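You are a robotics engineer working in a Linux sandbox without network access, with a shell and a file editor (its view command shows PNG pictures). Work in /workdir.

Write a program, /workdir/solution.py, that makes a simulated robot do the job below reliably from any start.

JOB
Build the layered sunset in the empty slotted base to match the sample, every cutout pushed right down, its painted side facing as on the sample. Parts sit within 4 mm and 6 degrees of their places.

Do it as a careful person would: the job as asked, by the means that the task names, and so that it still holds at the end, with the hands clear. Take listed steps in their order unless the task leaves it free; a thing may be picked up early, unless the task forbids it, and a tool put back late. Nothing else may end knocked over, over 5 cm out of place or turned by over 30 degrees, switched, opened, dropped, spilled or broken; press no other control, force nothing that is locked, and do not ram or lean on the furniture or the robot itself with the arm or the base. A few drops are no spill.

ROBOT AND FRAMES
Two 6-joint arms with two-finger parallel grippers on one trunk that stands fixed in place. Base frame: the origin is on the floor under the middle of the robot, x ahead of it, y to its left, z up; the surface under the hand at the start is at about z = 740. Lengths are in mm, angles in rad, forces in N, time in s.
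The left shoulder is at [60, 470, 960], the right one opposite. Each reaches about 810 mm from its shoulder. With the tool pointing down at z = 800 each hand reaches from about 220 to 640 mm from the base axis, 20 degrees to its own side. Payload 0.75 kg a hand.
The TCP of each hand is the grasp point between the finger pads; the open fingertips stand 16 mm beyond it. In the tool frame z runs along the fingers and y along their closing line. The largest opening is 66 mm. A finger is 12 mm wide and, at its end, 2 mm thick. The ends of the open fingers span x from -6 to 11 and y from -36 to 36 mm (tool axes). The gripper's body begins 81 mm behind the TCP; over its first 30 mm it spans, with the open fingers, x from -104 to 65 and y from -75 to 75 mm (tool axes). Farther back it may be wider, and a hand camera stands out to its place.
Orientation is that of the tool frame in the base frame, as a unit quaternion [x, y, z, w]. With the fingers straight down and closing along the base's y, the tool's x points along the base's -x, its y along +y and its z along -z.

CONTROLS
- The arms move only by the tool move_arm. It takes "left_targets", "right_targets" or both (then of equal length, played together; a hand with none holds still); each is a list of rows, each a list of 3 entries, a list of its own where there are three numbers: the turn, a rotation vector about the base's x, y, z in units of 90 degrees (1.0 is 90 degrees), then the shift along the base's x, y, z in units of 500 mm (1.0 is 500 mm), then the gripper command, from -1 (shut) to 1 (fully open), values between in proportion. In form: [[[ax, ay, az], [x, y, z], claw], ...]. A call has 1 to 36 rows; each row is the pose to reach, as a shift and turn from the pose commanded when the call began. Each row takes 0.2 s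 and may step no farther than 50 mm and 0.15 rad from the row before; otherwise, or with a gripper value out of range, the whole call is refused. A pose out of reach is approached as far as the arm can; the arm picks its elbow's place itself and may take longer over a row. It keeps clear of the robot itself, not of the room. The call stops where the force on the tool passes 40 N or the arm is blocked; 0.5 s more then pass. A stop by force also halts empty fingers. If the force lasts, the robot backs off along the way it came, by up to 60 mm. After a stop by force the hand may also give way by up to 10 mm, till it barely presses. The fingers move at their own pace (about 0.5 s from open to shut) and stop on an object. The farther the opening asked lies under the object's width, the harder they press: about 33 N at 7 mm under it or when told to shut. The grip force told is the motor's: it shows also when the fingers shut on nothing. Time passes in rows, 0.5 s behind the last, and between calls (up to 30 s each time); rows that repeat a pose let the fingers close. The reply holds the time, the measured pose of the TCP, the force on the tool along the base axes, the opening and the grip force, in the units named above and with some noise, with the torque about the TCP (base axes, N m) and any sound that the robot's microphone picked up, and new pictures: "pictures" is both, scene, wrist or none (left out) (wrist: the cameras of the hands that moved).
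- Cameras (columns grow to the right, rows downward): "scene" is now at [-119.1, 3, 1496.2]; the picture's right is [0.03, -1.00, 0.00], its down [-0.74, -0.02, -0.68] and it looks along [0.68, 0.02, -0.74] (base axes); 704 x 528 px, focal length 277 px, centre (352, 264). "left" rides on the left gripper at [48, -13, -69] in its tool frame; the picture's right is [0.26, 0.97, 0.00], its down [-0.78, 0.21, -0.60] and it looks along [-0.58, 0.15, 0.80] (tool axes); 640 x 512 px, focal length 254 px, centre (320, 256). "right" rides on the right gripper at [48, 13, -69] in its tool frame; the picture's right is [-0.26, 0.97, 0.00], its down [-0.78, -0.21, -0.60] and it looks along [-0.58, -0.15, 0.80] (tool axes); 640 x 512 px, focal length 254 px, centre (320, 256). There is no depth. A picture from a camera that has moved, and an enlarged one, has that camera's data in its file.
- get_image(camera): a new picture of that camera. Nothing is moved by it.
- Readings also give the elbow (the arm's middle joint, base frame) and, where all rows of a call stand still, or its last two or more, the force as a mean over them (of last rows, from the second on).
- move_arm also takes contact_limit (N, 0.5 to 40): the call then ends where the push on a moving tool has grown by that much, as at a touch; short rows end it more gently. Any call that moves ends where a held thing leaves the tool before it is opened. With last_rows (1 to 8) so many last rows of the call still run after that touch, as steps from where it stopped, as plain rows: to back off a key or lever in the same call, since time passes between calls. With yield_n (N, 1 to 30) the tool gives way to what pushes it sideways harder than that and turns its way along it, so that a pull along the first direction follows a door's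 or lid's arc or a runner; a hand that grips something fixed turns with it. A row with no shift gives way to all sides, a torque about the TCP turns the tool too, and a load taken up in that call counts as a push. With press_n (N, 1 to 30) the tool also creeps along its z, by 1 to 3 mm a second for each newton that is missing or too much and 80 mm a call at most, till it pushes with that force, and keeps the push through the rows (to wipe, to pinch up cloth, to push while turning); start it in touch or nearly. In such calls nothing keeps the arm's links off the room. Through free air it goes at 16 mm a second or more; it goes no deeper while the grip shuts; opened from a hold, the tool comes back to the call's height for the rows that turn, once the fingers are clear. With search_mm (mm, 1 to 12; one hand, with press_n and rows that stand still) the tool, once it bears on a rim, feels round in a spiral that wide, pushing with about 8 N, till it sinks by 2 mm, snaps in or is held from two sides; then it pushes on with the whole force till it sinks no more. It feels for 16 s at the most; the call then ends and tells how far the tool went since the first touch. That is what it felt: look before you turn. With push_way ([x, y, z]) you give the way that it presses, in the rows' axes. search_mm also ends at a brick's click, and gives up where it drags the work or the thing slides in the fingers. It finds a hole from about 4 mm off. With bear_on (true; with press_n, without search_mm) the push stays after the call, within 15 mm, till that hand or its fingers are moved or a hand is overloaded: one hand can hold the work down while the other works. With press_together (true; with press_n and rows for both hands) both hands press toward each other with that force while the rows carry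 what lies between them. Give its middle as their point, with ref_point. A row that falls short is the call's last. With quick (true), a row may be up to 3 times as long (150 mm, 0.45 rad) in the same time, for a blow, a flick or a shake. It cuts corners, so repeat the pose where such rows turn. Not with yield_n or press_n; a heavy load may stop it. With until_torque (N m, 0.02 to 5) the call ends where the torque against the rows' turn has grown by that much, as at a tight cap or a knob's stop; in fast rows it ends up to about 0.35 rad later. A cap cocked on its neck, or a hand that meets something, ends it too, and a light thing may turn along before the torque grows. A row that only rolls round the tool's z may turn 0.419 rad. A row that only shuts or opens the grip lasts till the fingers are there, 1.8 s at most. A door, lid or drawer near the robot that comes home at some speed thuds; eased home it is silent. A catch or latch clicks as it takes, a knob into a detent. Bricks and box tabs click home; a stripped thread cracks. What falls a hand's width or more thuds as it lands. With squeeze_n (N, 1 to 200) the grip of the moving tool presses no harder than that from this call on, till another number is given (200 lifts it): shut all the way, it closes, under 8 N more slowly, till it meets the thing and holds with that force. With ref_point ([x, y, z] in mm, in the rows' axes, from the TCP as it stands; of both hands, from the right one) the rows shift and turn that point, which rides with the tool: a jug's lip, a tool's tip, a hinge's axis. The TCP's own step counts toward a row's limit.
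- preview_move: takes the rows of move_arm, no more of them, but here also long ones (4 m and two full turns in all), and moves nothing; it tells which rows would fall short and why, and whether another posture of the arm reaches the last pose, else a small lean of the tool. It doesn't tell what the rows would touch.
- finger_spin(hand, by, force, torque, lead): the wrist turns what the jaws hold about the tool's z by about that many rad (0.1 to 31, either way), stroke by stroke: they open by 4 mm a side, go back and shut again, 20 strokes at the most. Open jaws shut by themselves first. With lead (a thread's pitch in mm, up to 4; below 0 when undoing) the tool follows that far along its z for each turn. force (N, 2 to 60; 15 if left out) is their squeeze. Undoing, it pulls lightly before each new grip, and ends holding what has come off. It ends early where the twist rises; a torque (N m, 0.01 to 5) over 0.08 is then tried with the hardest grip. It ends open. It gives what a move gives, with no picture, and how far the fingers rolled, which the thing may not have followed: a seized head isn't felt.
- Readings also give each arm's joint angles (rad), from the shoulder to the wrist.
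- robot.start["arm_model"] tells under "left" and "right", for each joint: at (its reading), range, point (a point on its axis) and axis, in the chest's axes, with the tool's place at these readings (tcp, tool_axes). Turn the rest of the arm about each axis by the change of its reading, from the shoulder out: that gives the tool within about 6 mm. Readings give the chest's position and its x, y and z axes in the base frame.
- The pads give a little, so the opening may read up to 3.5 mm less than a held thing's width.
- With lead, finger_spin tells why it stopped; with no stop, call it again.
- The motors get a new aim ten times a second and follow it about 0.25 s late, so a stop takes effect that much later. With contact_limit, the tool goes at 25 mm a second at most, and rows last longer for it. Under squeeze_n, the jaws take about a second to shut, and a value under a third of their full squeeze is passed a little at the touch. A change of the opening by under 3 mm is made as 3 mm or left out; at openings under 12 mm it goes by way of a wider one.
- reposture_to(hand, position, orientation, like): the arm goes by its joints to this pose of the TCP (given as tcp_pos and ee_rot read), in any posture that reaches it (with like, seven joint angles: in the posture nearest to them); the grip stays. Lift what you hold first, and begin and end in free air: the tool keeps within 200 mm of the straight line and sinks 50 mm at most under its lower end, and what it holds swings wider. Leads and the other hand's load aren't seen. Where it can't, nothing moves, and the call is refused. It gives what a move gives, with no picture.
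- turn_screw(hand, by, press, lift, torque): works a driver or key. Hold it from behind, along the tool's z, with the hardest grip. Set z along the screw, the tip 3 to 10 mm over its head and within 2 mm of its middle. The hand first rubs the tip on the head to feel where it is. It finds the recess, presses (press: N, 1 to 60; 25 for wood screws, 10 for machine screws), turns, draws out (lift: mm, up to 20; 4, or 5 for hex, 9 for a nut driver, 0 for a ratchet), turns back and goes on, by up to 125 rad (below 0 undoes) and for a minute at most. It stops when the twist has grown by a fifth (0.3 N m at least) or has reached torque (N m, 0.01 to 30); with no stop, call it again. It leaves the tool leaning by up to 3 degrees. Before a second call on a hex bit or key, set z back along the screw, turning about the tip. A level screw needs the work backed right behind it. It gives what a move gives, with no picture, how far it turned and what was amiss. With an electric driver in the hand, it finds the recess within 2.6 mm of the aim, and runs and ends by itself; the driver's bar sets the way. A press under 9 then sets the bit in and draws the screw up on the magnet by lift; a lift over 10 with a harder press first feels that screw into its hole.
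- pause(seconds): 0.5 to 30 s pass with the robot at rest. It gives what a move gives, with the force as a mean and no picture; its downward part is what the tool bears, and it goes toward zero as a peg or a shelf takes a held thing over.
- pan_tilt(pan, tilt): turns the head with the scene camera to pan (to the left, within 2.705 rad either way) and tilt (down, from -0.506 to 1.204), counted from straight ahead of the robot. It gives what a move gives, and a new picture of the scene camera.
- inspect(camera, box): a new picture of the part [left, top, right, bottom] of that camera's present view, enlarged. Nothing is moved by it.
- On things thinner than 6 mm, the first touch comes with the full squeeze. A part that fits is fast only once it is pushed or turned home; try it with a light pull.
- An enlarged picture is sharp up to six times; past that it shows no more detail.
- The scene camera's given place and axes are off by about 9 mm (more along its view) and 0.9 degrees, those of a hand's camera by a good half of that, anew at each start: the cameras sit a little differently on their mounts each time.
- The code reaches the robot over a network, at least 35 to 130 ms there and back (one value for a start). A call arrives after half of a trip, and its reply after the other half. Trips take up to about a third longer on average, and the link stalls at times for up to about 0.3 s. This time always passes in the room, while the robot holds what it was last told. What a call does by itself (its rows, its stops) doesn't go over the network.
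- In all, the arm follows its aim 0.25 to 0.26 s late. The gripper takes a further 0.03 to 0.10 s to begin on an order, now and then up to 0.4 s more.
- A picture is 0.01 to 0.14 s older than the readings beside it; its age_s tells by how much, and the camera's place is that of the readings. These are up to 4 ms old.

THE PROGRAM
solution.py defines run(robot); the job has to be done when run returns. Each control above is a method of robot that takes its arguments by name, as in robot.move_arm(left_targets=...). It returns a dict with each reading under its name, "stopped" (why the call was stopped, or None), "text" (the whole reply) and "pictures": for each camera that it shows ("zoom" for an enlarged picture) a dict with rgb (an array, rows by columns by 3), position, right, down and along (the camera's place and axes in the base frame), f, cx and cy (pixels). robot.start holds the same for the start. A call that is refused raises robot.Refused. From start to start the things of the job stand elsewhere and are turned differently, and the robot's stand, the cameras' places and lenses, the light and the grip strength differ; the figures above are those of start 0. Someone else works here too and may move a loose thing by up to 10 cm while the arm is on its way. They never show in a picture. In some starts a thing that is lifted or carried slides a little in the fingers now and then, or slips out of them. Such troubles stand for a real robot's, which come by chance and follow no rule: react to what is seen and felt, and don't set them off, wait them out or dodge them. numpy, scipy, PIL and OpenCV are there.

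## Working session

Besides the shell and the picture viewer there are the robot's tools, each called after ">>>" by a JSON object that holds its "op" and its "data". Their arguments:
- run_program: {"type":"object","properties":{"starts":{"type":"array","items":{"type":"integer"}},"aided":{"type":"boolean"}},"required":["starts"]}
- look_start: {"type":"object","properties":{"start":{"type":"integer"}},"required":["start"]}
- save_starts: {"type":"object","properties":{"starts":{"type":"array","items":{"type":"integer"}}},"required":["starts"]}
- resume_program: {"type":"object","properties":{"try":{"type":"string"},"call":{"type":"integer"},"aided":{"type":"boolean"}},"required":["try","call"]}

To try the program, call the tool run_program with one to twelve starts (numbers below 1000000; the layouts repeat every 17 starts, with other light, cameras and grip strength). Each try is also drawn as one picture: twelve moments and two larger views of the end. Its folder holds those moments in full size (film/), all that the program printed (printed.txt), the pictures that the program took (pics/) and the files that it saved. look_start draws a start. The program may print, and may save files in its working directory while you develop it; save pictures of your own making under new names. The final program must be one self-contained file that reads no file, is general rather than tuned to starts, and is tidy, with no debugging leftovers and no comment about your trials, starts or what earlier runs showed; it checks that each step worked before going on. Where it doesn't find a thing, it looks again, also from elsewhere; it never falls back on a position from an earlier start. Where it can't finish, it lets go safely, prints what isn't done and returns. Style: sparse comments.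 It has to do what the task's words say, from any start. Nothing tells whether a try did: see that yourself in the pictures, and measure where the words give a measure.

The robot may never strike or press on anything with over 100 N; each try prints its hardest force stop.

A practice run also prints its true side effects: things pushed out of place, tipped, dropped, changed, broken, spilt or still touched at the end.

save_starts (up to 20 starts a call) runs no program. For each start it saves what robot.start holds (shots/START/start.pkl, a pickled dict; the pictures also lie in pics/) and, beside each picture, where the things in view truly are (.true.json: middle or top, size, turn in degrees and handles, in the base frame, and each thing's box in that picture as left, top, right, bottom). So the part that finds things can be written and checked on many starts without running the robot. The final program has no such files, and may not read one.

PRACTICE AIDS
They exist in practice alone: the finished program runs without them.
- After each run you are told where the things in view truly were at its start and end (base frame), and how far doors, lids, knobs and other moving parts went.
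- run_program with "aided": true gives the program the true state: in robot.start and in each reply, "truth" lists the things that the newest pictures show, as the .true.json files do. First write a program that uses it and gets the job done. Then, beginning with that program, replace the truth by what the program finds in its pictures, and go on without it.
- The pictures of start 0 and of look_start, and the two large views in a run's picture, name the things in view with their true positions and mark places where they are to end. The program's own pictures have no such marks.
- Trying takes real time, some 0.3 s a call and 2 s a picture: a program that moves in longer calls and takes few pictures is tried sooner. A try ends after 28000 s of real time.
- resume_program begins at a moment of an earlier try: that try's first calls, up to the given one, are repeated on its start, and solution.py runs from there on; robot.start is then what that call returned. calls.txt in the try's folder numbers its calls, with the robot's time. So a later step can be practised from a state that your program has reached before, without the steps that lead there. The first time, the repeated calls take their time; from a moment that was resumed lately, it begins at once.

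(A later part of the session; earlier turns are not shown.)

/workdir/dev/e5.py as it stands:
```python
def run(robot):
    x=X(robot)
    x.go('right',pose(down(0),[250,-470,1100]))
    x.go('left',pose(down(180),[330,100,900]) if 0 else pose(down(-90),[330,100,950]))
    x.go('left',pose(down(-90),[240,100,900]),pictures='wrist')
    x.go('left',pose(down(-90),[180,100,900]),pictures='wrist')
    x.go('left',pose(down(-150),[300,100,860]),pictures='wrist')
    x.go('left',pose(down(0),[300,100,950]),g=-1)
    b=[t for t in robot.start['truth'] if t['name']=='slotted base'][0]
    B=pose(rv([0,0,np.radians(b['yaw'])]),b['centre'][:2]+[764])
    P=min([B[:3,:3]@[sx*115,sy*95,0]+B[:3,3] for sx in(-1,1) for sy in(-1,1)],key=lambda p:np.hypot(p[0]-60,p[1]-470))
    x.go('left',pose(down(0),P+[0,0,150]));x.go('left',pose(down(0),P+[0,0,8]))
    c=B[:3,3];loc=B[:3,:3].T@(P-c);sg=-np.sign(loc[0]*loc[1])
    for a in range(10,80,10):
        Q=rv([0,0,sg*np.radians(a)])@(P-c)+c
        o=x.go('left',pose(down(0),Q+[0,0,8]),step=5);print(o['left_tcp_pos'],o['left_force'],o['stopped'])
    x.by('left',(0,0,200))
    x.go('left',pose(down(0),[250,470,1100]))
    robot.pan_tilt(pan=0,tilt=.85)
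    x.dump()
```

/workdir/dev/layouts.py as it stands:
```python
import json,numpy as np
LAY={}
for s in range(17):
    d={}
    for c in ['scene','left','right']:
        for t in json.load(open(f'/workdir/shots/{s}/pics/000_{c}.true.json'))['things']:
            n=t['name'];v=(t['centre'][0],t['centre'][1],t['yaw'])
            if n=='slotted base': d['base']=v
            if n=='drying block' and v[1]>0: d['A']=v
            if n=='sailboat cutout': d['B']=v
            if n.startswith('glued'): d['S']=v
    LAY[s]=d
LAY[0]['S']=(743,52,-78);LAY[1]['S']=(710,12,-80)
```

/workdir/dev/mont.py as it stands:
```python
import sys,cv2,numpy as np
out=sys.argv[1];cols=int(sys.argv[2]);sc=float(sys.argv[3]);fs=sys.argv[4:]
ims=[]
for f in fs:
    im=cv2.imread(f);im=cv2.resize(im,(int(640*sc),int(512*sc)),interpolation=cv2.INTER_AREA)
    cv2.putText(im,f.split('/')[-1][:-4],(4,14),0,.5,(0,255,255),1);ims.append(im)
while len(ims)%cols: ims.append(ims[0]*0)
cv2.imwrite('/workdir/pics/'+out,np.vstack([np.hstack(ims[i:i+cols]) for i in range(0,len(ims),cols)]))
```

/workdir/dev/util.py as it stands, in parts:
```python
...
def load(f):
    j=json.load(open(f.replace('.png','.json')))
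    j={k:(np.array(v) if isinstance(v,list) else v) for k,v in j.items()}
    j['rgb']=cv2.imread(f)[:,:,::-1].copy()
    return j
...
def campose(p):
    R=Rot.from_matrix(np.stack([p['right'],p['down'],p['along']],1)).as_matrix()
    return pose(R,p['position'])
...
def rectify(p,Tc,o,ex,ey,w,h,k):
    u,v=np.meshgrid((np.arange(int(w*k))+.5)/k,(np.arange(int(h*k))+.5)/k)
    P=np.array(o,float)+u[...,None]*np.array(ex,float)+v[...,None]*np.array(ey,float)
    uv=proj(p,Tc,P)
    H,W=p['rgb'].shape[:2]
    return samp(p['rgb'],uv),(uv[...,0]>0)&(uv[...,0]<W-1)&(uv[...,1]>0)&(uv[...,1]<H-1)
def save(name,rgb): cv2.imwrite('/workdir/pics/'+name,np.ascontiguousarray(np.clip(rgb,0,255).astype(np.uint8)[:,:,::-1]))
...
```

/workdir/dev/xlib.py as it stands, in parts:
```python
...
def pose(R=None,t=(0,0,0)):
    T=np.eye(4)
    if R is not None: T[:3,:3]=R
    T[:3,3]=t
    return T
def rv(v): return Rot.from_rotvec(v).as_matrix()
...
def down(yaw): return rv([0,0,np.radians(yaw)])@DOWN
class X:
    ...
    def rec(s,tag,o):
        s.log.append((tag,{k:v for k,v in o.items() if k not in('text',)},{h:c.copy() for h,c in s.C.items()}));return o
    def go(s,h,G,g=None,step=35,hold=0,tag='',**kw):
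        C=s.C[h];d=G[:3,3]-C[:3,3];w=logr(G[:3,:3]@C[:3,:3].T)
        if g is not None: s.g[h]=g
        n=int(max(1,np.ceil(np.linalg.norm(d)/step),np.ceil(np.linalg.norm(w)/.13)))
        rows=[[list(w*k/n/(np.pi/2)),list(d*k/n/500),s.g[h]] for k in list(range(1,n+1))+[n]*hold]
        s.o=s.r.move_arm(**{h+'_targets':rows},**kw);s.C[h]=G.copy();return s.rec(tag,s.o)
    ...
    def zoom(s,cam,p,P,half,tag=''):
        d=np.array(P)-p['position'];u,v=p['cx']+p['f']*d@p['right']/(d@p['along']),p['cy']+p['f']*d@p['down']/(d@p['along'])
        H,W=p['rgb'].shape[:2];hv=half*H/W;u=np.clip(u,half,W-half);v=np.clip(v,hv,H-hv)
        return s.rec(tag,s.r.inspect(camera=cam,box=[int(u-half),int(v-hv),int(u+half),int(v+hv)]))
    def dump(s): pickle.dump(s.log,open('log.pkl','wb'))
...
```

View /workdir/pics/t2.png

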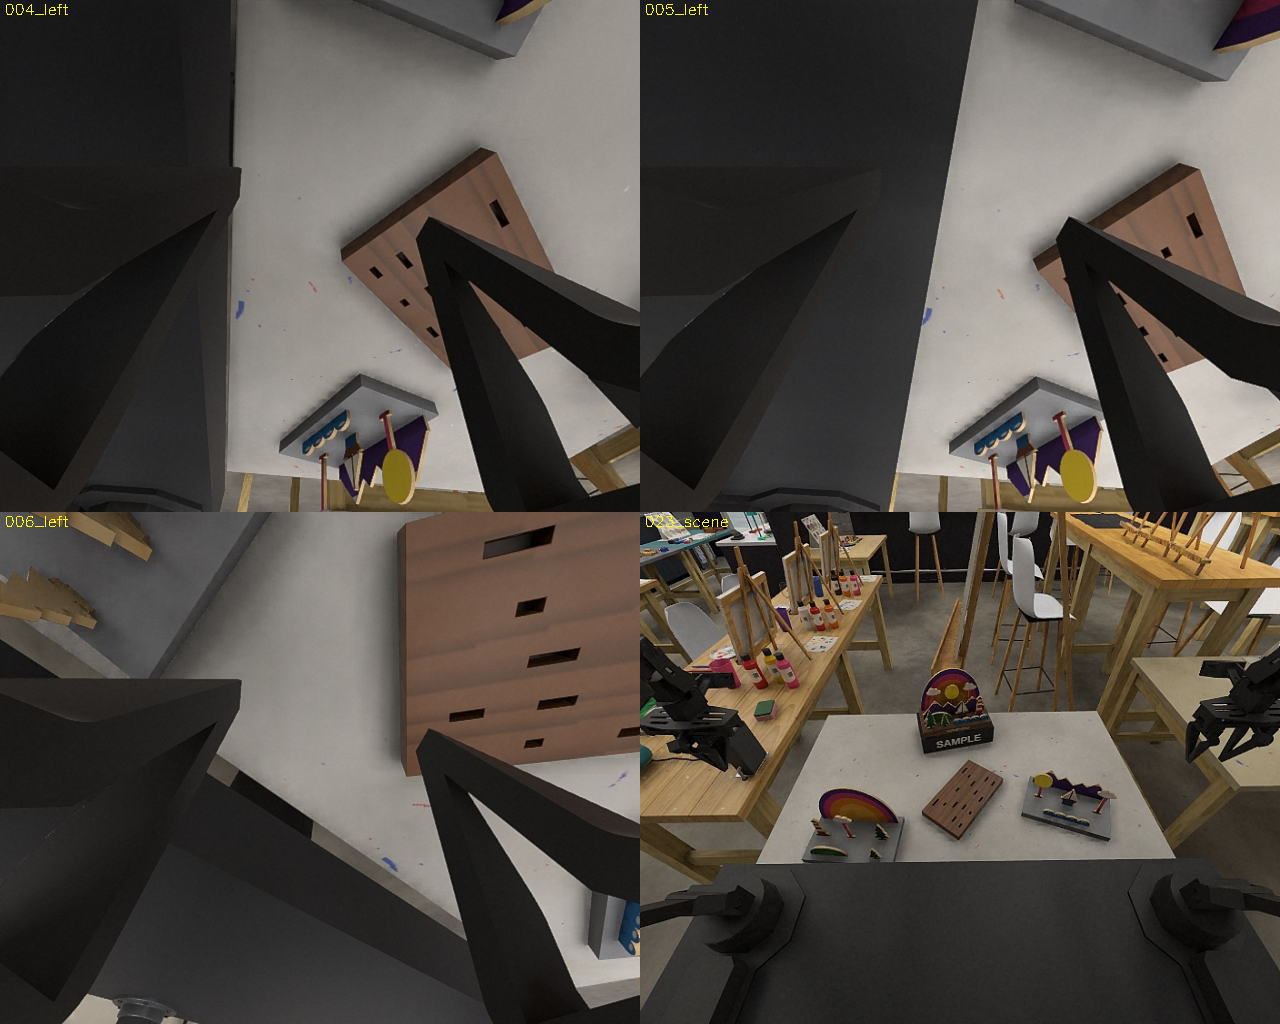

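```bash
cd /workdir/dev; cat > m9.py <<'EOF'
from util import *
d='../runs/010_start10/pics/'
def ray(f,u,v):
    p=load(d+f);r=p['along']+p['right']*(u-p['cx'])/p['f']+p['down']*(v-p['cy'])/p['f'];return p['position'],r
def line(f,u,v):
    o,r=ray(f,u,v);return [(z,round(o[0]+r[0]*(z-o[2])/r[2])) for z in(740,760,780,800,820,840)]
print('top edge 004',line('004_left.png',188,100),line('004_left.png',203,450))
print('top edge 005',line('005_left.png',320,100),line('005_left.png',262,450))
print('top edge 006',line('006_left.png',330,860+40-512),line('006_left.png',440,985-512))
print('low edge 004',line('004_left.png',231,100))
print('low edge 006',line('006_left.png',310,838-512))
print('table edge 004',line('004_left.png',235,100))
print('table edge 006',line('006_left.png',316,821-512))
print('scene',line('023_scene.png',352,361))
EOF
python3 m9.py; sed -i 's/\[sx\*115,sy\*95,0\]/[sx*75,sy*92,0]/; s/range(10,80,10)/range(10,110,10)/' e5.py; sed -i '/pictures=.wrist/d; /if 0 else/d' e5.py; cat xlib.py e5.py > ../solution.py
```

```text
top edge 004 [(740, 131), (760, 140), (780, 149), (800, 158), (820, 167), (840, 175)] [(740, 137), (760, 145), (780, 154), (800, 162), (820, 170), (840, 179)]
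top edge 005 [(740, 171), (760, 171), (780, 171), (800, 171), (820, 171), (840, 171)] [(740, 219), (760, 214), (780, 210), (800, 206), (820, 202), (840, 198)]
top edge 006 [(740, 64), (760, 93), (780, 121), (800, 150), (820, 178), (840, 207)] [(740, -20), (760, 18), (780, 55), (800, 93), (820, 130), (840, 168)]
low edge 004 [(740, 164), (760, 169), (780, 175), (800, 181), (820, 187), (840, 193)]
low edge 006 [(740, 148), (760, 167), (780, 187), (800, 207), (820, 226), (840, 246)]
table edge 004 [(740, 166), (760, 172), (780, 178), (800, 184), (820, 189), (840, 195)]
table edge 006 [(740, 174), (760, 191), (780, 208), (800, 225), (820, 241), (840, 258)]
scene [(740, 202), (760, 194), (780, 185), (800, 177), (820, 168), (840, 159)]
```

>>> {"op": "run_program", "data": {"starts": [10], "aided": true}}

```text
start 10: the program ran to its end; ended at 30 s after 17 calls; force stops 0; side effects: none; picture: runs/011_start10/film.png
truly, at the start (base frame, mm): slotted base middle [427.0, -1.0, 752.0], turned -37.0 degrees; sky panel middle [341.0, 320.0, 828.0], turned -95.0 degrees; lighthouse cutout middle [294.0, 419.0, 793.0], turned -95.0 degrees; cloud cutout middle [287.0, 335.0, 804.0], turned -95.0 degrees; tall pine cutout middle [279.0, 240.0, 791.0], turned -95.0 degrees; hill cutout middle [236.0, 384.0, 773.0], turned -95.0 degrees; short pine cutout middle [225.0, 250.0, 779.0], turned -95.0 degrees; mountain cutout middle [437.0, -347.0, 788.0], turned -110.0 degrees; sun cutout middle [416.0, -244.0, 804.0], turned -110.0 degrees; sailboat cutout middle [385.0, -328.0, 788.0], turned -110.0 degrees; cloud cutout middle [355.0, -413.0, 804.0], turned -110.0 degrees; wave cutout middle [334.0, -310.0, 763.0], turned -110.0 degrees; drying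 block middle [286.0, 325.0, 750.0], turned -95.0 degrees; drying block middle [385.0, -328.0, 750.0], turned -110.0 degrees
truly, at the end (base frame, mm): slotted base middle [424.0, -90.0, 752.0], turned -5.0 degrees; sky panel middle [341.0, 320.0, 828.0], turned -95.0 degrees; lighthouse cutout middle [294.0, 419.0, 793.0], turned -95.0 degrees; cloud cutout middle [287.0, 335.0, 804.0], turned -95.0 degrees; tall pine cutout middle [279.0, 240.0, 791.0], turned -95.0 degrees; hill cutout middle [236.0, 384.0, 773.0], turned -95.0 degrees; short pine cutout middle [225.0, 250.0, 779.0], turned -95.0 degrees; mountain cutout middle [437.0, -347.0, 788.0], turned -110.0 degrees; sun cutout middle [416.0, -244.0, 804.0], turned -110.0 degrees; sailboat cutout middle [385.0, -328.0, 788.0], turned -110.0 degrees; cloud cutout middle [355.0, -413.0, 804.0], turned -110.0 degrees; wave cutout middle [334.0, -310.0, 763.0], turned -110.0 degrees; drying block middle [286.0, 325.0, 750.0], turned -95.0 degrees; drying block middle [385.0, -328.0, 750.0], turned -110.0 degrees
[400.0, 122.6, 762.2] [6.8, -4.1, -2.4] None
[389.6, 120.6, 766.8] [6.7, -2.6, 0.2] None
[377.5, 115.4, 769.9] [8.1, 0.4, 3.4] None
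[361.8, 103.1, 773.9] [5.6, 0.6, 3.1] None
[351.8, 94.8, 776.4] [1.7, 9.6, 8.8] None
[340.9, 77.7, 777.7] [0.2, 14.2, 13.4] None
[333.5, 57.8, 778.0] [-1.5, 17.1, 16.3] None
[327.8, 37.1, 778.1] [-2.8, 15.9, 15.0] None
[323.9, 13.9, 777.8] [-3.4, 15.7, 14.6] None
[323.2, -8.6, 777.6] [-3.6, 16.0, 13.0] None
```

```bash
cd /workdir/dev; cat > m10.py <<'EOF'
import numpy as np
from layouts import LAY
from scipy import ndimage
P={ # name:(block, bx,by, slotx,sloty, grasps[(gx,gz)])
'wave':('B',0,-55,52,-56,[(-17,18),(17,18),(-51,18),(51,18)]),'hill':('A',-55,-55,-66,-28,[(0,32),(-20,28),(20,28)]),'spine':('A',80,-55,-46,-56,[(0,34)]),
'tpine':('A',85,0,-98,-56,[(0,52)]),'boat':('B',0,0,26,-28,[(0,52)]),'light':('A',-95,0,92,-28,[(0,66)]),'mount':('B',0,55,0,0,[(-22,42),(30,40),(-70,52),(72,48)]),
'cloudA':('A',-10,0,None,28,[(0,92)]),'cloudB':('B',90,0,None,28,[(0,92)]),'sun':('B',-90,0,0,28,[(0,90)]),'sky':('A',0,55,0,56,[(0,135),(-50,120),(50,120)])}
SH={'L':np.array([60,470]),'R':np.array([60,-470])}
def dist(x,y,a,px,py,z,th,h):
    lx=px+200*np.sin(th);wz=z+200*np.cos(th)-960
    return np.sqrt((x+lx*np.cos(a)-py*np.sin(a)-SH[h][0])**2+(y+lx*np.sin(a)+py*np.cos(a)-SH[h][1])**2+wz**2)
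def sep(x,y,a,hx,hy,o,ox,oy):
    b=np.radians(o[2]);dx=o[0]-x;dy=o[1]-y;best=-1e9
    for t in(a,a+np.pi/2,b,b+np.pi/2):
        best=np.maximum(best,abs(dx*np.cos(t)+dy*np.sin(t))-hx*abs(np.cos(t-a))-hy*abs(np.sin(t-a))-ox*abs(np.cos(t-b))-oy*abs(np.sin(t-b)))
    return best
xs=np.arange(240,560,5.);ys=np.arange(-160,200,5.);an=np.radians(np.arange(-180,180,3.))
X,Y,A=np.meshgrid(xs,ys,an,indexing='ij')
for s,L in LAY.items():
    edge=250 if s==14 else 190
    free=(sep(X,Y,A,130,73,L['A'],130,75)>3)&(sep(X,Y,A,130,73,L['B'],130,75)>3)&(X-130*abs(np.cos(A))-73*abs(np.sin(A))>edge)
    if 'S' in L: free&=sep(X,Y,A,130,73,L['S'],140,80)>3
    b=L['base'];da=abs((A-np.radians(b[2])+np.pi)%(2*np.pi)-np.pi)
    D=np.hypot(X-b[0],Y-b[1])+da*150
    lab,n=ndimage.label(np.concatenate([free]*3,2));i=np.unravel_index(np.argmin(np.where(free,D,1e9)),D.shape)
    l=lab[i[0],i[1],i[2]+len(an)];con=(lab==l).reshape(len(xs),len(ys),3,-1).any(2)
    out=[]
    for tm in(0,15,30):
        def piece(k,sx):
            bl,bx,by,_,sy,gs=P[k];o=L[bl];best=1e9
            for h in SH:
                for gx,gz in gs:
                    for th in np.radians(sorted({-tm,0,tm})):
                        d0=dist(o[0],o[1],np.radians(o[2]),bx+gx,by,785+gz,th,h)
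                        if d0<590: best=np.minimum(best,dist(X,Y,A,sx+gx,sy,789+gz,th,h))
            return best+0*X
        W=np.max([piece(k,P[k][3]) for k in P if P[k][3] is not None],0)
        W=np.maximum(W,np.minimum(np.maximum(piece('cloudA',68),piece('cloudB',-68)),np.maximum(piece('cloudA',-68),piece('cloudB',68))))
        r=[]
        for m in(con&(da<np.radians(20)),con&(da<np.radians(50)),con):
            j=np.unravel_index(np.argmin(np.where(m,W,1e10)),W.shape);r.append('%4d(%3d,%4d,%4d)'%(min(W[j],9999),X[j],Y[j],np.degrees(A[j])))
        out.append(' '.join(r))
    print('%2d'%s,'(%3d,%4d,%4d)'%b,' | '.join(out))
EOF
python3 m10.py
```

```text
 0 (442, -63, -15)  597(325,  25,   3)  591(340,  15,  24)  564(310,  20,-114) |  572(325,  25,   3)  563(315,  25, -63)  519(290,  30,-102) |  548(325,  20,   3)  526(315,  10, -63)  475(280,  30, -96)
 1 (420,  88, -95)  564(310,  20,-114)  564(310,  20,-114)  564(310,  20,-114) |  518(270,  30, -93)  518(270,  30, -93)  518(270,  30, -93) |  472(265,  30, -90)  472(265,  30, -90)  472(265,  30, -90)
 2 (476,  75, -32)  613(335,  35, -14)  580(285,  35, -81)  564(310,  20,-114) |  579(330,  20, -51)  534(285,  30, -81)  518(270,  30, -93) |  548(330,  -5, -51)  490(285,  25, -81)  472(265,  30, -90)
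 3 (376, -63,-167)  586(330,  -5, 174)  578(330,   0, 171)  578(330,   0, 171) |  563(330,  -5, 174)  560(330,  -5, 171)  560(330,  -5, 171) |  546(330, -10, 174)  546(330, -10, 174)  526(265, -40,  90)
 4 (336,  46,-179)  574(325,  15, 177)  574(325,  15, 177)  574(325,  15, 177) |  554(325,  15,-180)  554(325,  15,-180)  554(325,  15,-180) |  539(330,  40,-171)  539(330,  40,-171)  539(330,  40,-171)
 5 (516,  55,-174)  574(325,  15, 177)  574(325,  15, 177)  564(310,  20,-114) |  554(325,  15,-180)  546(330,  50,-126)  518(270,  30, -93) |  539(330,  40,-171)  518(330,  80,-126)  472(265,  30, -90)
 6 (455,  82,  -5)  597(325,  25,   3)  597(325,  25,   3)  581(335,  30,-165) |  569(330,  25,   9)  567(335,  55,  45)  550(330,  60,-129) |  597(325,  25,   3)  597(325,  25,   3)  505(315,  70,-117)
 7 (398,  38,-126)  564(310,  20,-114)  564(310,  20,-114)  564(310,  20,-114) |  520(300,  30,-108)  518(270,  30, -93)  518(270,  30, -93) |  476(300,  35,-108)  472(265,  30, -90)  472(265,  30, -90)
 8 (529, -12,  92)  594(265,  40,  90)  594(265,  40,  90)  564(310,  20,-114) |  546(265,  45,  90)  546(265,  45,  90)  518(270,  30, -93) |  501(265,  45,  90)  501(265,  45,  90)  472(265,  30, -90)
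 9 (448,  -5,  36)  591(340,  15,  24)  591(340,  15,  24)  564(310,  20,-114) |  568(340,  30,  18)  553(280,  45,  84)  518(270,  30, -93) |  550(345,  70,  33)  508(280,  50,  84)  472(265,  30, -90)
10 (427,  -1, -37)  613(330,  35, -54)  572(270,  35, -87)  564(310,  20,-114) |  576(330,  20, -54)  523(270,  30, -87)  518(270,  30, -93) |  544(330,   0, -54)  478(270,  30, -87)  472(265,  30, -90)
11 (369,  66,  90)  594(265,  40,  90)  594(265,  40,  90)  564(310,  20,-114) |  552(265,  35,  90)  552(265,  35,  90)  518(270,  30, -93) |  529(270,  10,  93)  529(270,  10,  93)  472(265,  30, -90)
12 (345,  44,-170)  574(325,  15, 177)  572(325,  25,-123)  564(310,  20,-114) |  554(325,  15,-180)  540(325,  45,-123)  518(270,  30, -93) |  539(330,  40,-171)  524(325,  50,-123)  472(265,  30, -90)
13 (430, 125, 176)  629(335,  85,-165)  616(340,  75,-156)  616(340,  75,-156) |  598(335,  85,-165)  578(340,  75,-156)  551(265, 125, -90) |  531(335, 110,-165)  505(335, 130,-135)  493(270, 145,  87)
14 (497,  16, 175) 9999(385,-160,-180) 9999(385,-160,-180) 9999(325,-160, -90) | 9999(385,-160,-180) 9999(385,-160,-180) 9999(325,-160, -90) | 9999(385,-160,-180) 9999(385,-160,-180) 9999(325,-160, -90)
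15 (442, 127, -57)  605(295,  55, -75)  586(265,  55, -90)  574(325,  15, 177) |  566(295,  55, -75)  539(265,  55, -90)  539(265,  55, -90) |  488(295,  55, -75)  444(265,  60, -90)  444(265,  60, -90)
16 (352, -26,-154)  581(335,  30,-165)  564(310,  20,-114)  564(310,  20,-114) |  558(330,  35,-171)  520(295,  30,-105)  518(270,  30, -93) |  539(330,  40,-171)  478(295,  30,-105)  472(270,  30, -93)
```

```bash
cd /workdir/dev; cat > e6.py <<'EOF'
def run(robot):
    x=X(robot)
    tr=robot.start['truth']
    bl=[t for t in tr if t['name']=='drying block']
    h='left' if max(bl,key=lambda t:t['centre'][0])['centre'][1]>0 else 'right'
    o='right' if h=='left' else 'left'
    b=max(bl,key=lambda t:t['centre'][0])
    x.go(o,pose(down(0),[250,470 if o=='left' else -470,1100]))
    B=pose(rv([0,0,np.radians(b['yaw'])]),b['centre'][:2]+[760])
    ps={'left':[(-55,-55,20,65),(80,-55,26,40),(-95,0,40,55),(-10,0,52,65),(85,0,38,52),(-60,55,70,100),(60,55,70,100)],'right':[(-35,-55,10,45),(35,-55,10,45),(-90,0,52,65),(0,0,35,50),(90,0,52,65),(-60,55,35,70),(60,55,35,70)]}[h]
    for px,py,pz,r in ps:
        P=B[:3,:3]@[px,py,pz]+B[:3,3]
        R=B[:3,:3]@rv([np.radians(42),0,0])@down(90)
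        d=R@np.array([-.17,0,.985]);cam=P-d*(250+max(py,0)*.5)
        T=pose(R,cam-R@[48,0,-69])
        p=x.go(h,T,pictures='wrist',hold=2,tag='full')['pictures'][h]
        x.zoom(h,p,P,max(54,r*1.25),tag='zoom')
    x.go(h,pose(down(0),[330,230 if h=='left' else -230,1000]))
    x.go(h,pose(down(-90 if h=='left' else 90),[330,230 if h=='left' else -230,900]))
    for g in (1,0,-.5,-1):
        x.by(h,g=g,hold=3,pictures='wrist',tag='finger');x.rec('fz',robot.inspect(camera=h,box=[160,100,480,356]))
    x.dump()
EOF
cat xlib.py e6.py > ../solution.py
```

```text
(no output)
```

>>> {"op": "run_program", "data": {"starts": [6,14], "aided": true}}

```text
start 6: the program ran to its end; ended at 28 s after 25 calls; force stops 0; side effects: none; picture: runs/012_start6/film.png
truly, at the start (base frame, mm): slotted base middle [455.0, 82.0, 752.0], turned -5.0 degrees; sky panel middle [587.0, 320.0, 828.0], turned -95.0 degrees; lighthouse cutout middle [540.0, 419.0, 793.0], turned -95.0 degrees; cloud cutout middle [533.0, 335.0, 804.0], turned -95.0 degrees; tall pine cutout middle [524.0, 240.0, 791.0], turned -95.0 degrees; hill cutout middle [482.0, 384.0, 773.0], turned -95.0 degrees; short pine cutout middle [470.0, 250.0, 779.0], turned -95.0 degrees; mountain cutout middle [459.0, -192.0, 788.0], turned -94.0 degrees; sun cutout middle [410.0, -98.0, 804.0], turned -94.0 degrees; sailboat cutout middle [404.0, -188.0, 788.0], turned -94.0 degrees; cloud cutout middle [398.0, -278.0, 804.0], turned -94.0 degrees; wave cutout middle [349.0, -185.0, 763.0], turned -94.0 degrees; drying block middle [532.0, 325.0, 750.0], turned -95.0 degrees; drying block middle [404.0, -188.0, 750.0], turned -94.0 degrees
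truly, at the end (base frame, mm): slotted base middle [455.0, 82.0, 752.0], turned -5.0 degrees; sky panel middle [587.0, 320.0, 828.0], turned -95.0 degrees; lighthouse cutout middle [540.0, 419.0, 793.0], turned -95.0 degrees; tall pine cutout middle [524.0, 240.0, 791.0], turned -95.0 degrees; hill cutout middle [482.0, 384.0, 773.0], turned -95.0 degrees; short pine cutout middle [470.0, 250.0, 779.0], turned -95.0 degrees; mountain cutout middle [459.0, -192.0, 788.0], turned -94.0 degrees; sun cutout middle [410.0, -98.0, 804.0], turned -94.0 degrees; sailboat cutout middle [404.0, -188.0, 788.0], turned -94.0 degrees; cloud cutout middle [398.0, -278.0, 804.0], turned -94.0 degrees; wave cutout middle [349.0, -185.0, 763.0], turned -94.0 degrees; drying block middle [532.0, 325.0, 750.0], turned -95.0 degrees

start 14: the program ran to its end; ended at 28 s after 25 calls; force stops 0; side effects: none; picture: runs/012_start14/film.png
truly, at the start (base frame, mm): slotted base middle [497.0, 16.0, 752.0], turned 175.0 degrees; sky panel middle [478.0, 305.0, 828.0], turned -94.0 degrees; lighthouse cutout middle [430.0, 404.0, 793.0], turned -94.0 degrees; cloud cutout middle [424.0, 319.0, 804.0], turned -94.0 degrees; tall pine cutout middle [417.0, 224.0, 791.0], turned -94.0 degrees; hill cutout middle [372.0, 368.0, 773.0], turned -94.0 degrees; short pine cutout middle [363.0, 233.0, 779.0], turned -94.0 degrees; mountain cutout middle [671.0, -330.0, 788.0], turned -94.0 degrees; sun cutout middle [622.0, -237.0, 804.0], turned -94.0 degrees; sailboat cutout middle [616.0, -327.0, 788.0], turned -94.0 degrees; cloud cutout middle [611.0, -417.0, 804.0], turned -94.0 degrees; wave cutout middle [561.0, -324.0, 763.0], turned -94.0 degrees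; drying block middle [423.0, 309.0, 750.0], turned -94.0 degrees
truly, at the end (base frame, mm): slotted base middle [497.0, 16.0, 752.0], turned 175.0 degrees; sky panel middle [478.0, 305.0, 828.0], turned -94.0 degrees; lighthouse cutout middle [430.0, 404.0, 793.0], turned -94.0 degrees; cloud cutout middle [424.0, 319.0, 804.0], turned -94.0 degrees; tall pine cutout middle [417.0, 224.0, 791.0], turned -94.0 degrees; hill cutout middle [372.0, 368.0, 773.0], turned -94.0 degrees; short pine cutout middle [363.0, 233.0, 779.0], turned -94.0 degrees; mountain cutout middle [671.0, -330.0, 788.0], turned -94.0 degrees; sun cutout middle [622.0, -237.0, 804.0], turned -94.0 degrees; sailboat cutout middle [616.0, -327.0, 788.0], turned -94.0 degrees; cloud cutout middle [611.0, -417.0, 804.0], turned -94.0 degrees; wave cutout middle [561.0, -324.0, 763.0], turned -94.0 degrees; drying block middle [423.0, 309.0, 750.0], turned -94.0 degrees
```

```bash
cd /workdir/runs; python3 /workdir/dev/mont.py t2.png 5 .55 $(ls 012_start6/pics/*_zoom.png | head -7) $(ls 012_start14/pics/*_zoom.png | head -7)  $(ls 012_start6/pics/*_left.png | sed -n 4p); python3 /workdir/dev/mont.py t3.png 4 .7 $(ls 012_start6/pics/*_left.png | tail -4) $(ls 012_start14/pics/*_right.png | tail -4)
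```

```text
(no output)
```

View /workdir/pics/t2.png

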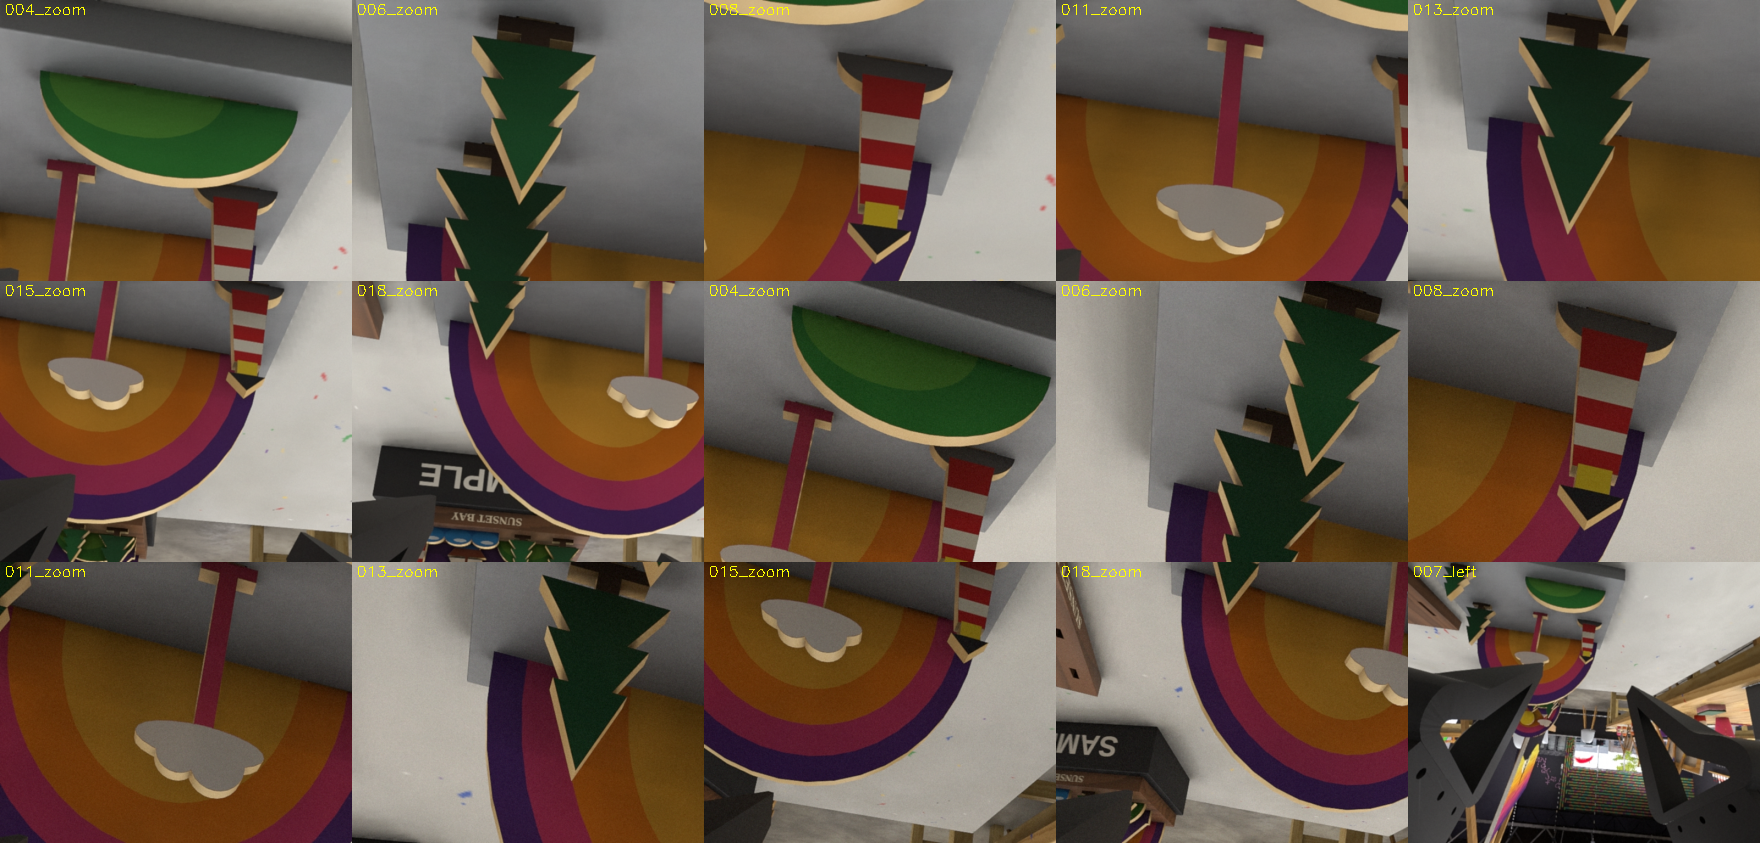

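View /workdir/pics/t3.png

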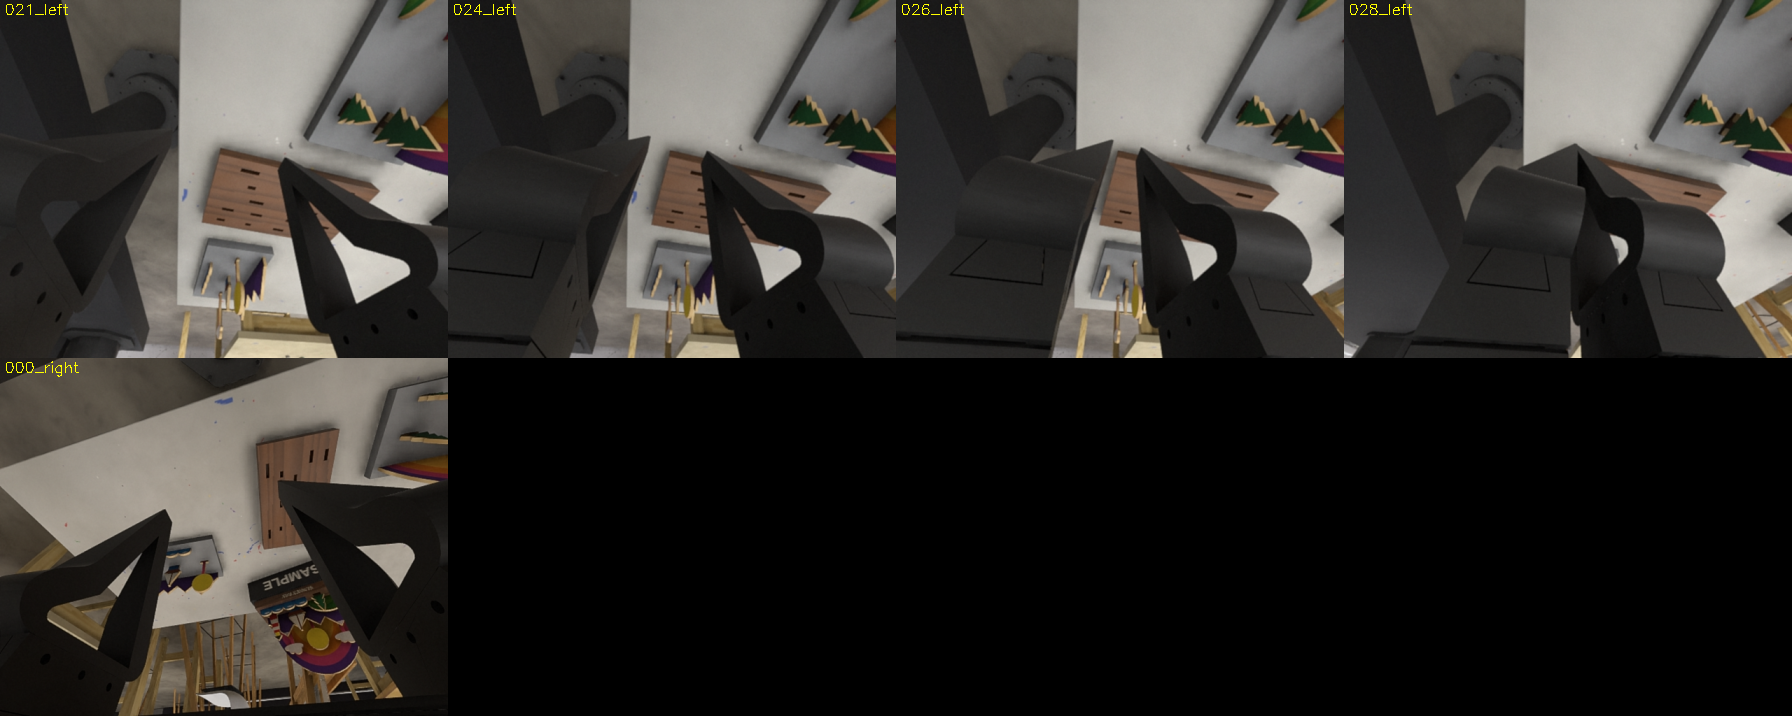

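```bash
cd /workdir/dev; sed -i "s/bl=\[t for t in tr if t\['name'\]=='drying block'\]/bl=[t for t in tr if t['name']=='sailboat cutout']/; s/-90 if h=='left' else 90),\[330,230 if h=='left' else -230,900\]/0),[480,-130,900]/" e6.py; cat xlib.py e6.py > ../solution.py
cat > m11.py <<'EOF'
from util import *
ims=[]
for s in range(17):
    d=glob.glob(f'../runs/00[45]_start{s}/pics/002_scene.png')[0];p=load(d)
    im,ok=rectify(p,np.linalg.inv(campose(p)),(950,650,740),(0,-1,0),(-1,0,0),1300,850,.3)
    im=im.copy()
    for x in(200,300): im[int((950-x)*.3),::4]=(255,0,0)
    cv2.putText(im,str(s),(4,16),0,.6,(255,255,0),2);ims.append(im)
ims+= [ims[0]*0]*3
save('t.png',np.vstack([np.hstack(ims[i:i+4]) for i in range(0,20,4)]))
EOF
python3 m11.py
```

```text
(no output)
```

>>> {"op": "run_program", "data": {"starts": [14], "aided": true}}

```text
start 14: the program ran to its end; ended at 26 s after 25 calls; force stops 0; side effects: none; picture: runs/013_start14/film.png
truly, at the start (base frame, mm): slotted base middle [497.0, 16.0, 752.0], turned 175.0 degrees; sky panel middle [478.0, 305.0, 828.0], turned -94.0 degrees; lighthouse cutout middle [430.0, 404.0, 793.0], turned -94.0 degrees; cloud cutout middle [424.0, 319.0, 804.0], turned -94.0 degrees; tall pine cutout middle [417.0, 224.0, 791.0], turned -94.0 degrees; hill cutout middle [372.0, 368.0, 773.0], turned -94.0 degrees; short pine cutout middle [363.0, 233.0, 779.0], turned -94.0 degrees; mountain cutout middle [671.0, -330.0, 788.0], turned -94.0 degrees; sun cutout middle [622.0, -237.0, 804.0], turned -94.0 degrees; sailboat cutout middle [616.0, -327.0, 788.0], turned -94.0 degrees; cloud cutout middle [611.0, -417.0, 804.0], turned -94.0 degrees; wave cutout middle [561.0, -324.0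, 763.0], turned -94.0 degrees; drying block middle [423.0, 309.0, 750.0], turned -94.0 degrees
truly, at the end (base frame, mm): slotted base middle [497.0, 16.0, 752.0], turned 175.0 degrees; sky panel middle [478.0, 305.0, 828.0], turned -94.0 degrees; lighthouse cutout middle [430.0, 404.0, 793.0], turned -94.0 degrees; cloud cutout middle [424.0, 319.0, 804.0], turned -94.0 degrees; tall pine cutout middle [417.0, 224.0, 791.0], turned -94.0 degrees; hill cutout middle [372.0, 368.0, 773.0], turned -94.0 degrees; short pine cutout middle [363.0, 233.0, 779.0], turned -94.0 degrees; mountain cutout middle [671.0, -330.0, 788.0], turned -94.0 degrees; sun cutout middle [622.0, -237.0, 804.0], turned -94.0 degrees; sailboat cutout middle [616.0, -327.0, 788.0], turned -94.0 degrees; cloud cutout middle [611.0, -417.0, 804.0], turned -94.0 degrees; wave cutout middle [561.0, -324.0, 763.0], turned -94.0 degrees; drying block middle [616.0, -327.0, 750.0], turned -94.0 degrees; glued sunset sample middle [821.0, 16.0, 862.0], turned -76.0 degrees; drying block middle [423.0, 309.0, 750.0], turned -94.0 degrees
```

View /workdir/pics/t.png

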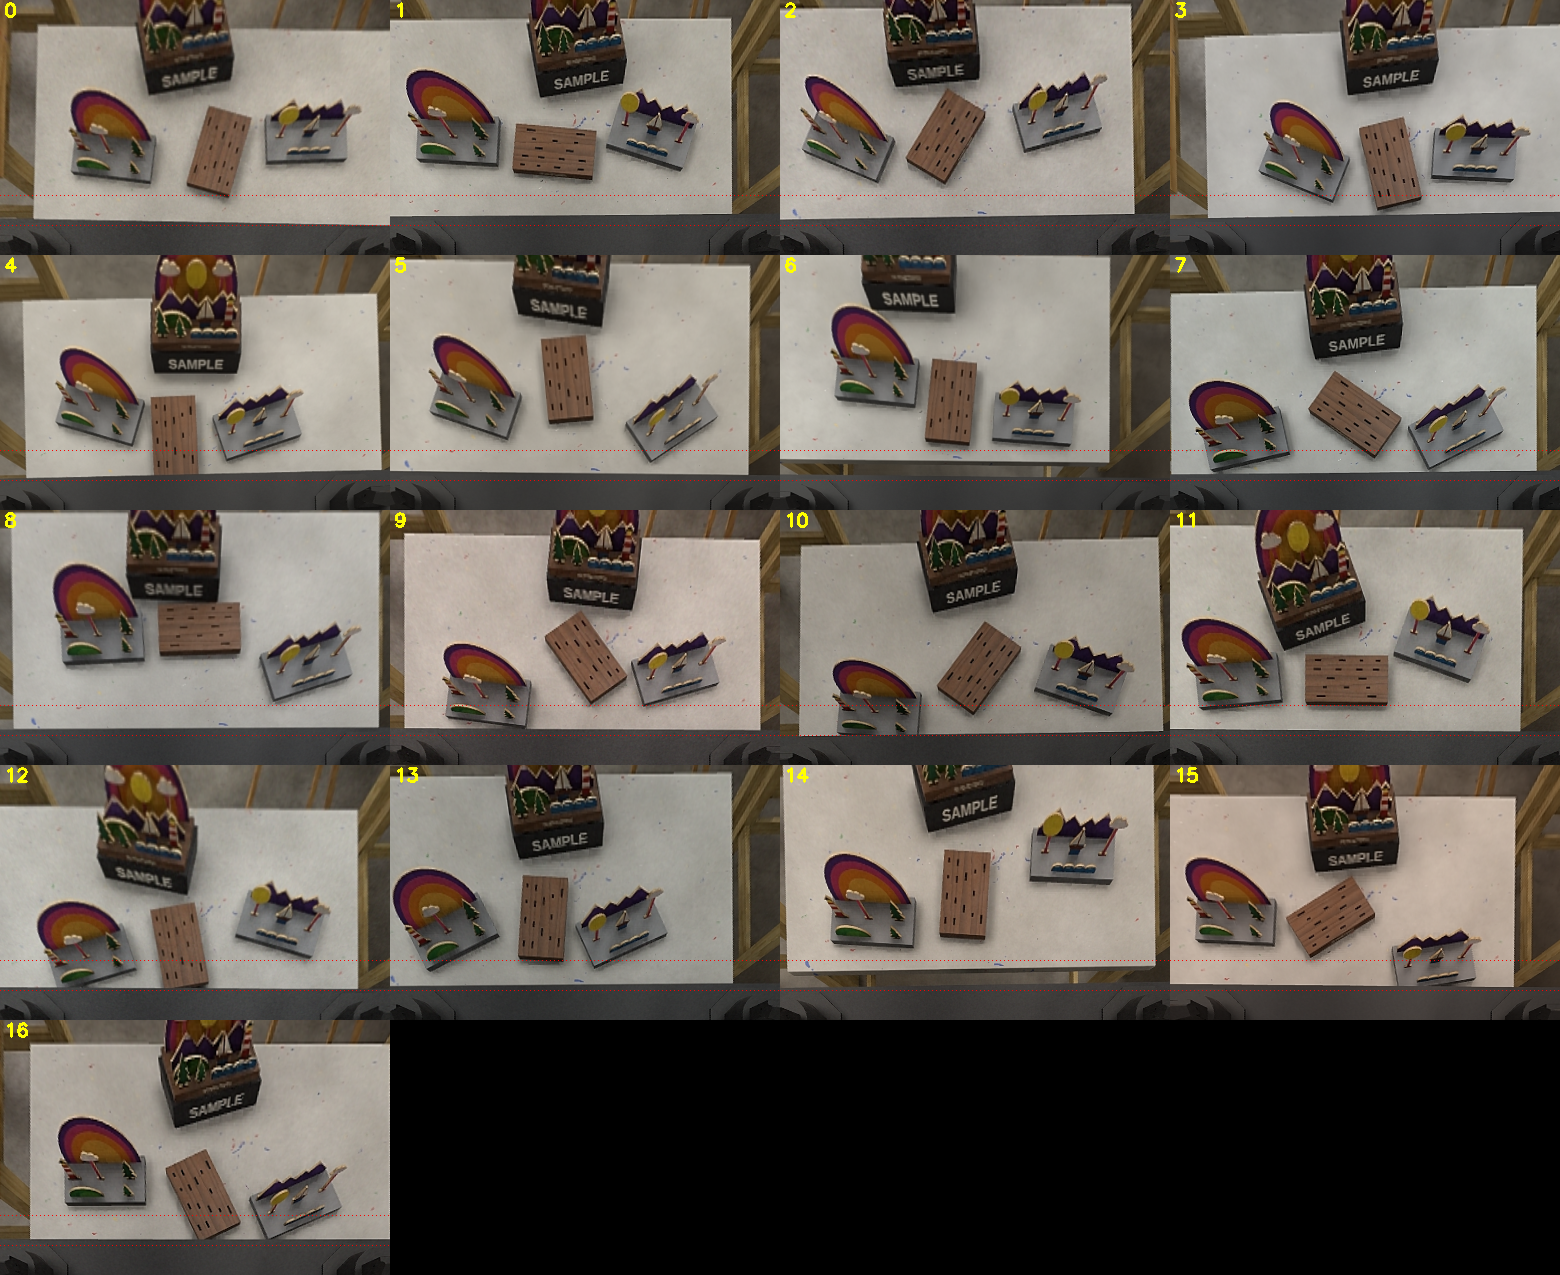

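```bash
cd /workdir/runs; python3 /workdir/dev/mont.py t2.png 4 .6 $(ls 013_start14/pics/*_zoom.png | head -7); python3 /workdir/dev/mont.py t3.png 2 1 $(ls 013_start14/pics/*_right.png | tail -4); python3 -c "
import pickle
for t,o,c in pickle.load(open('013_start14/log.pkl','rb')):
    if t=='finger': print(o['right_gripper_width'])"
```

```text
66.0
33.0
16.9
0.0
```

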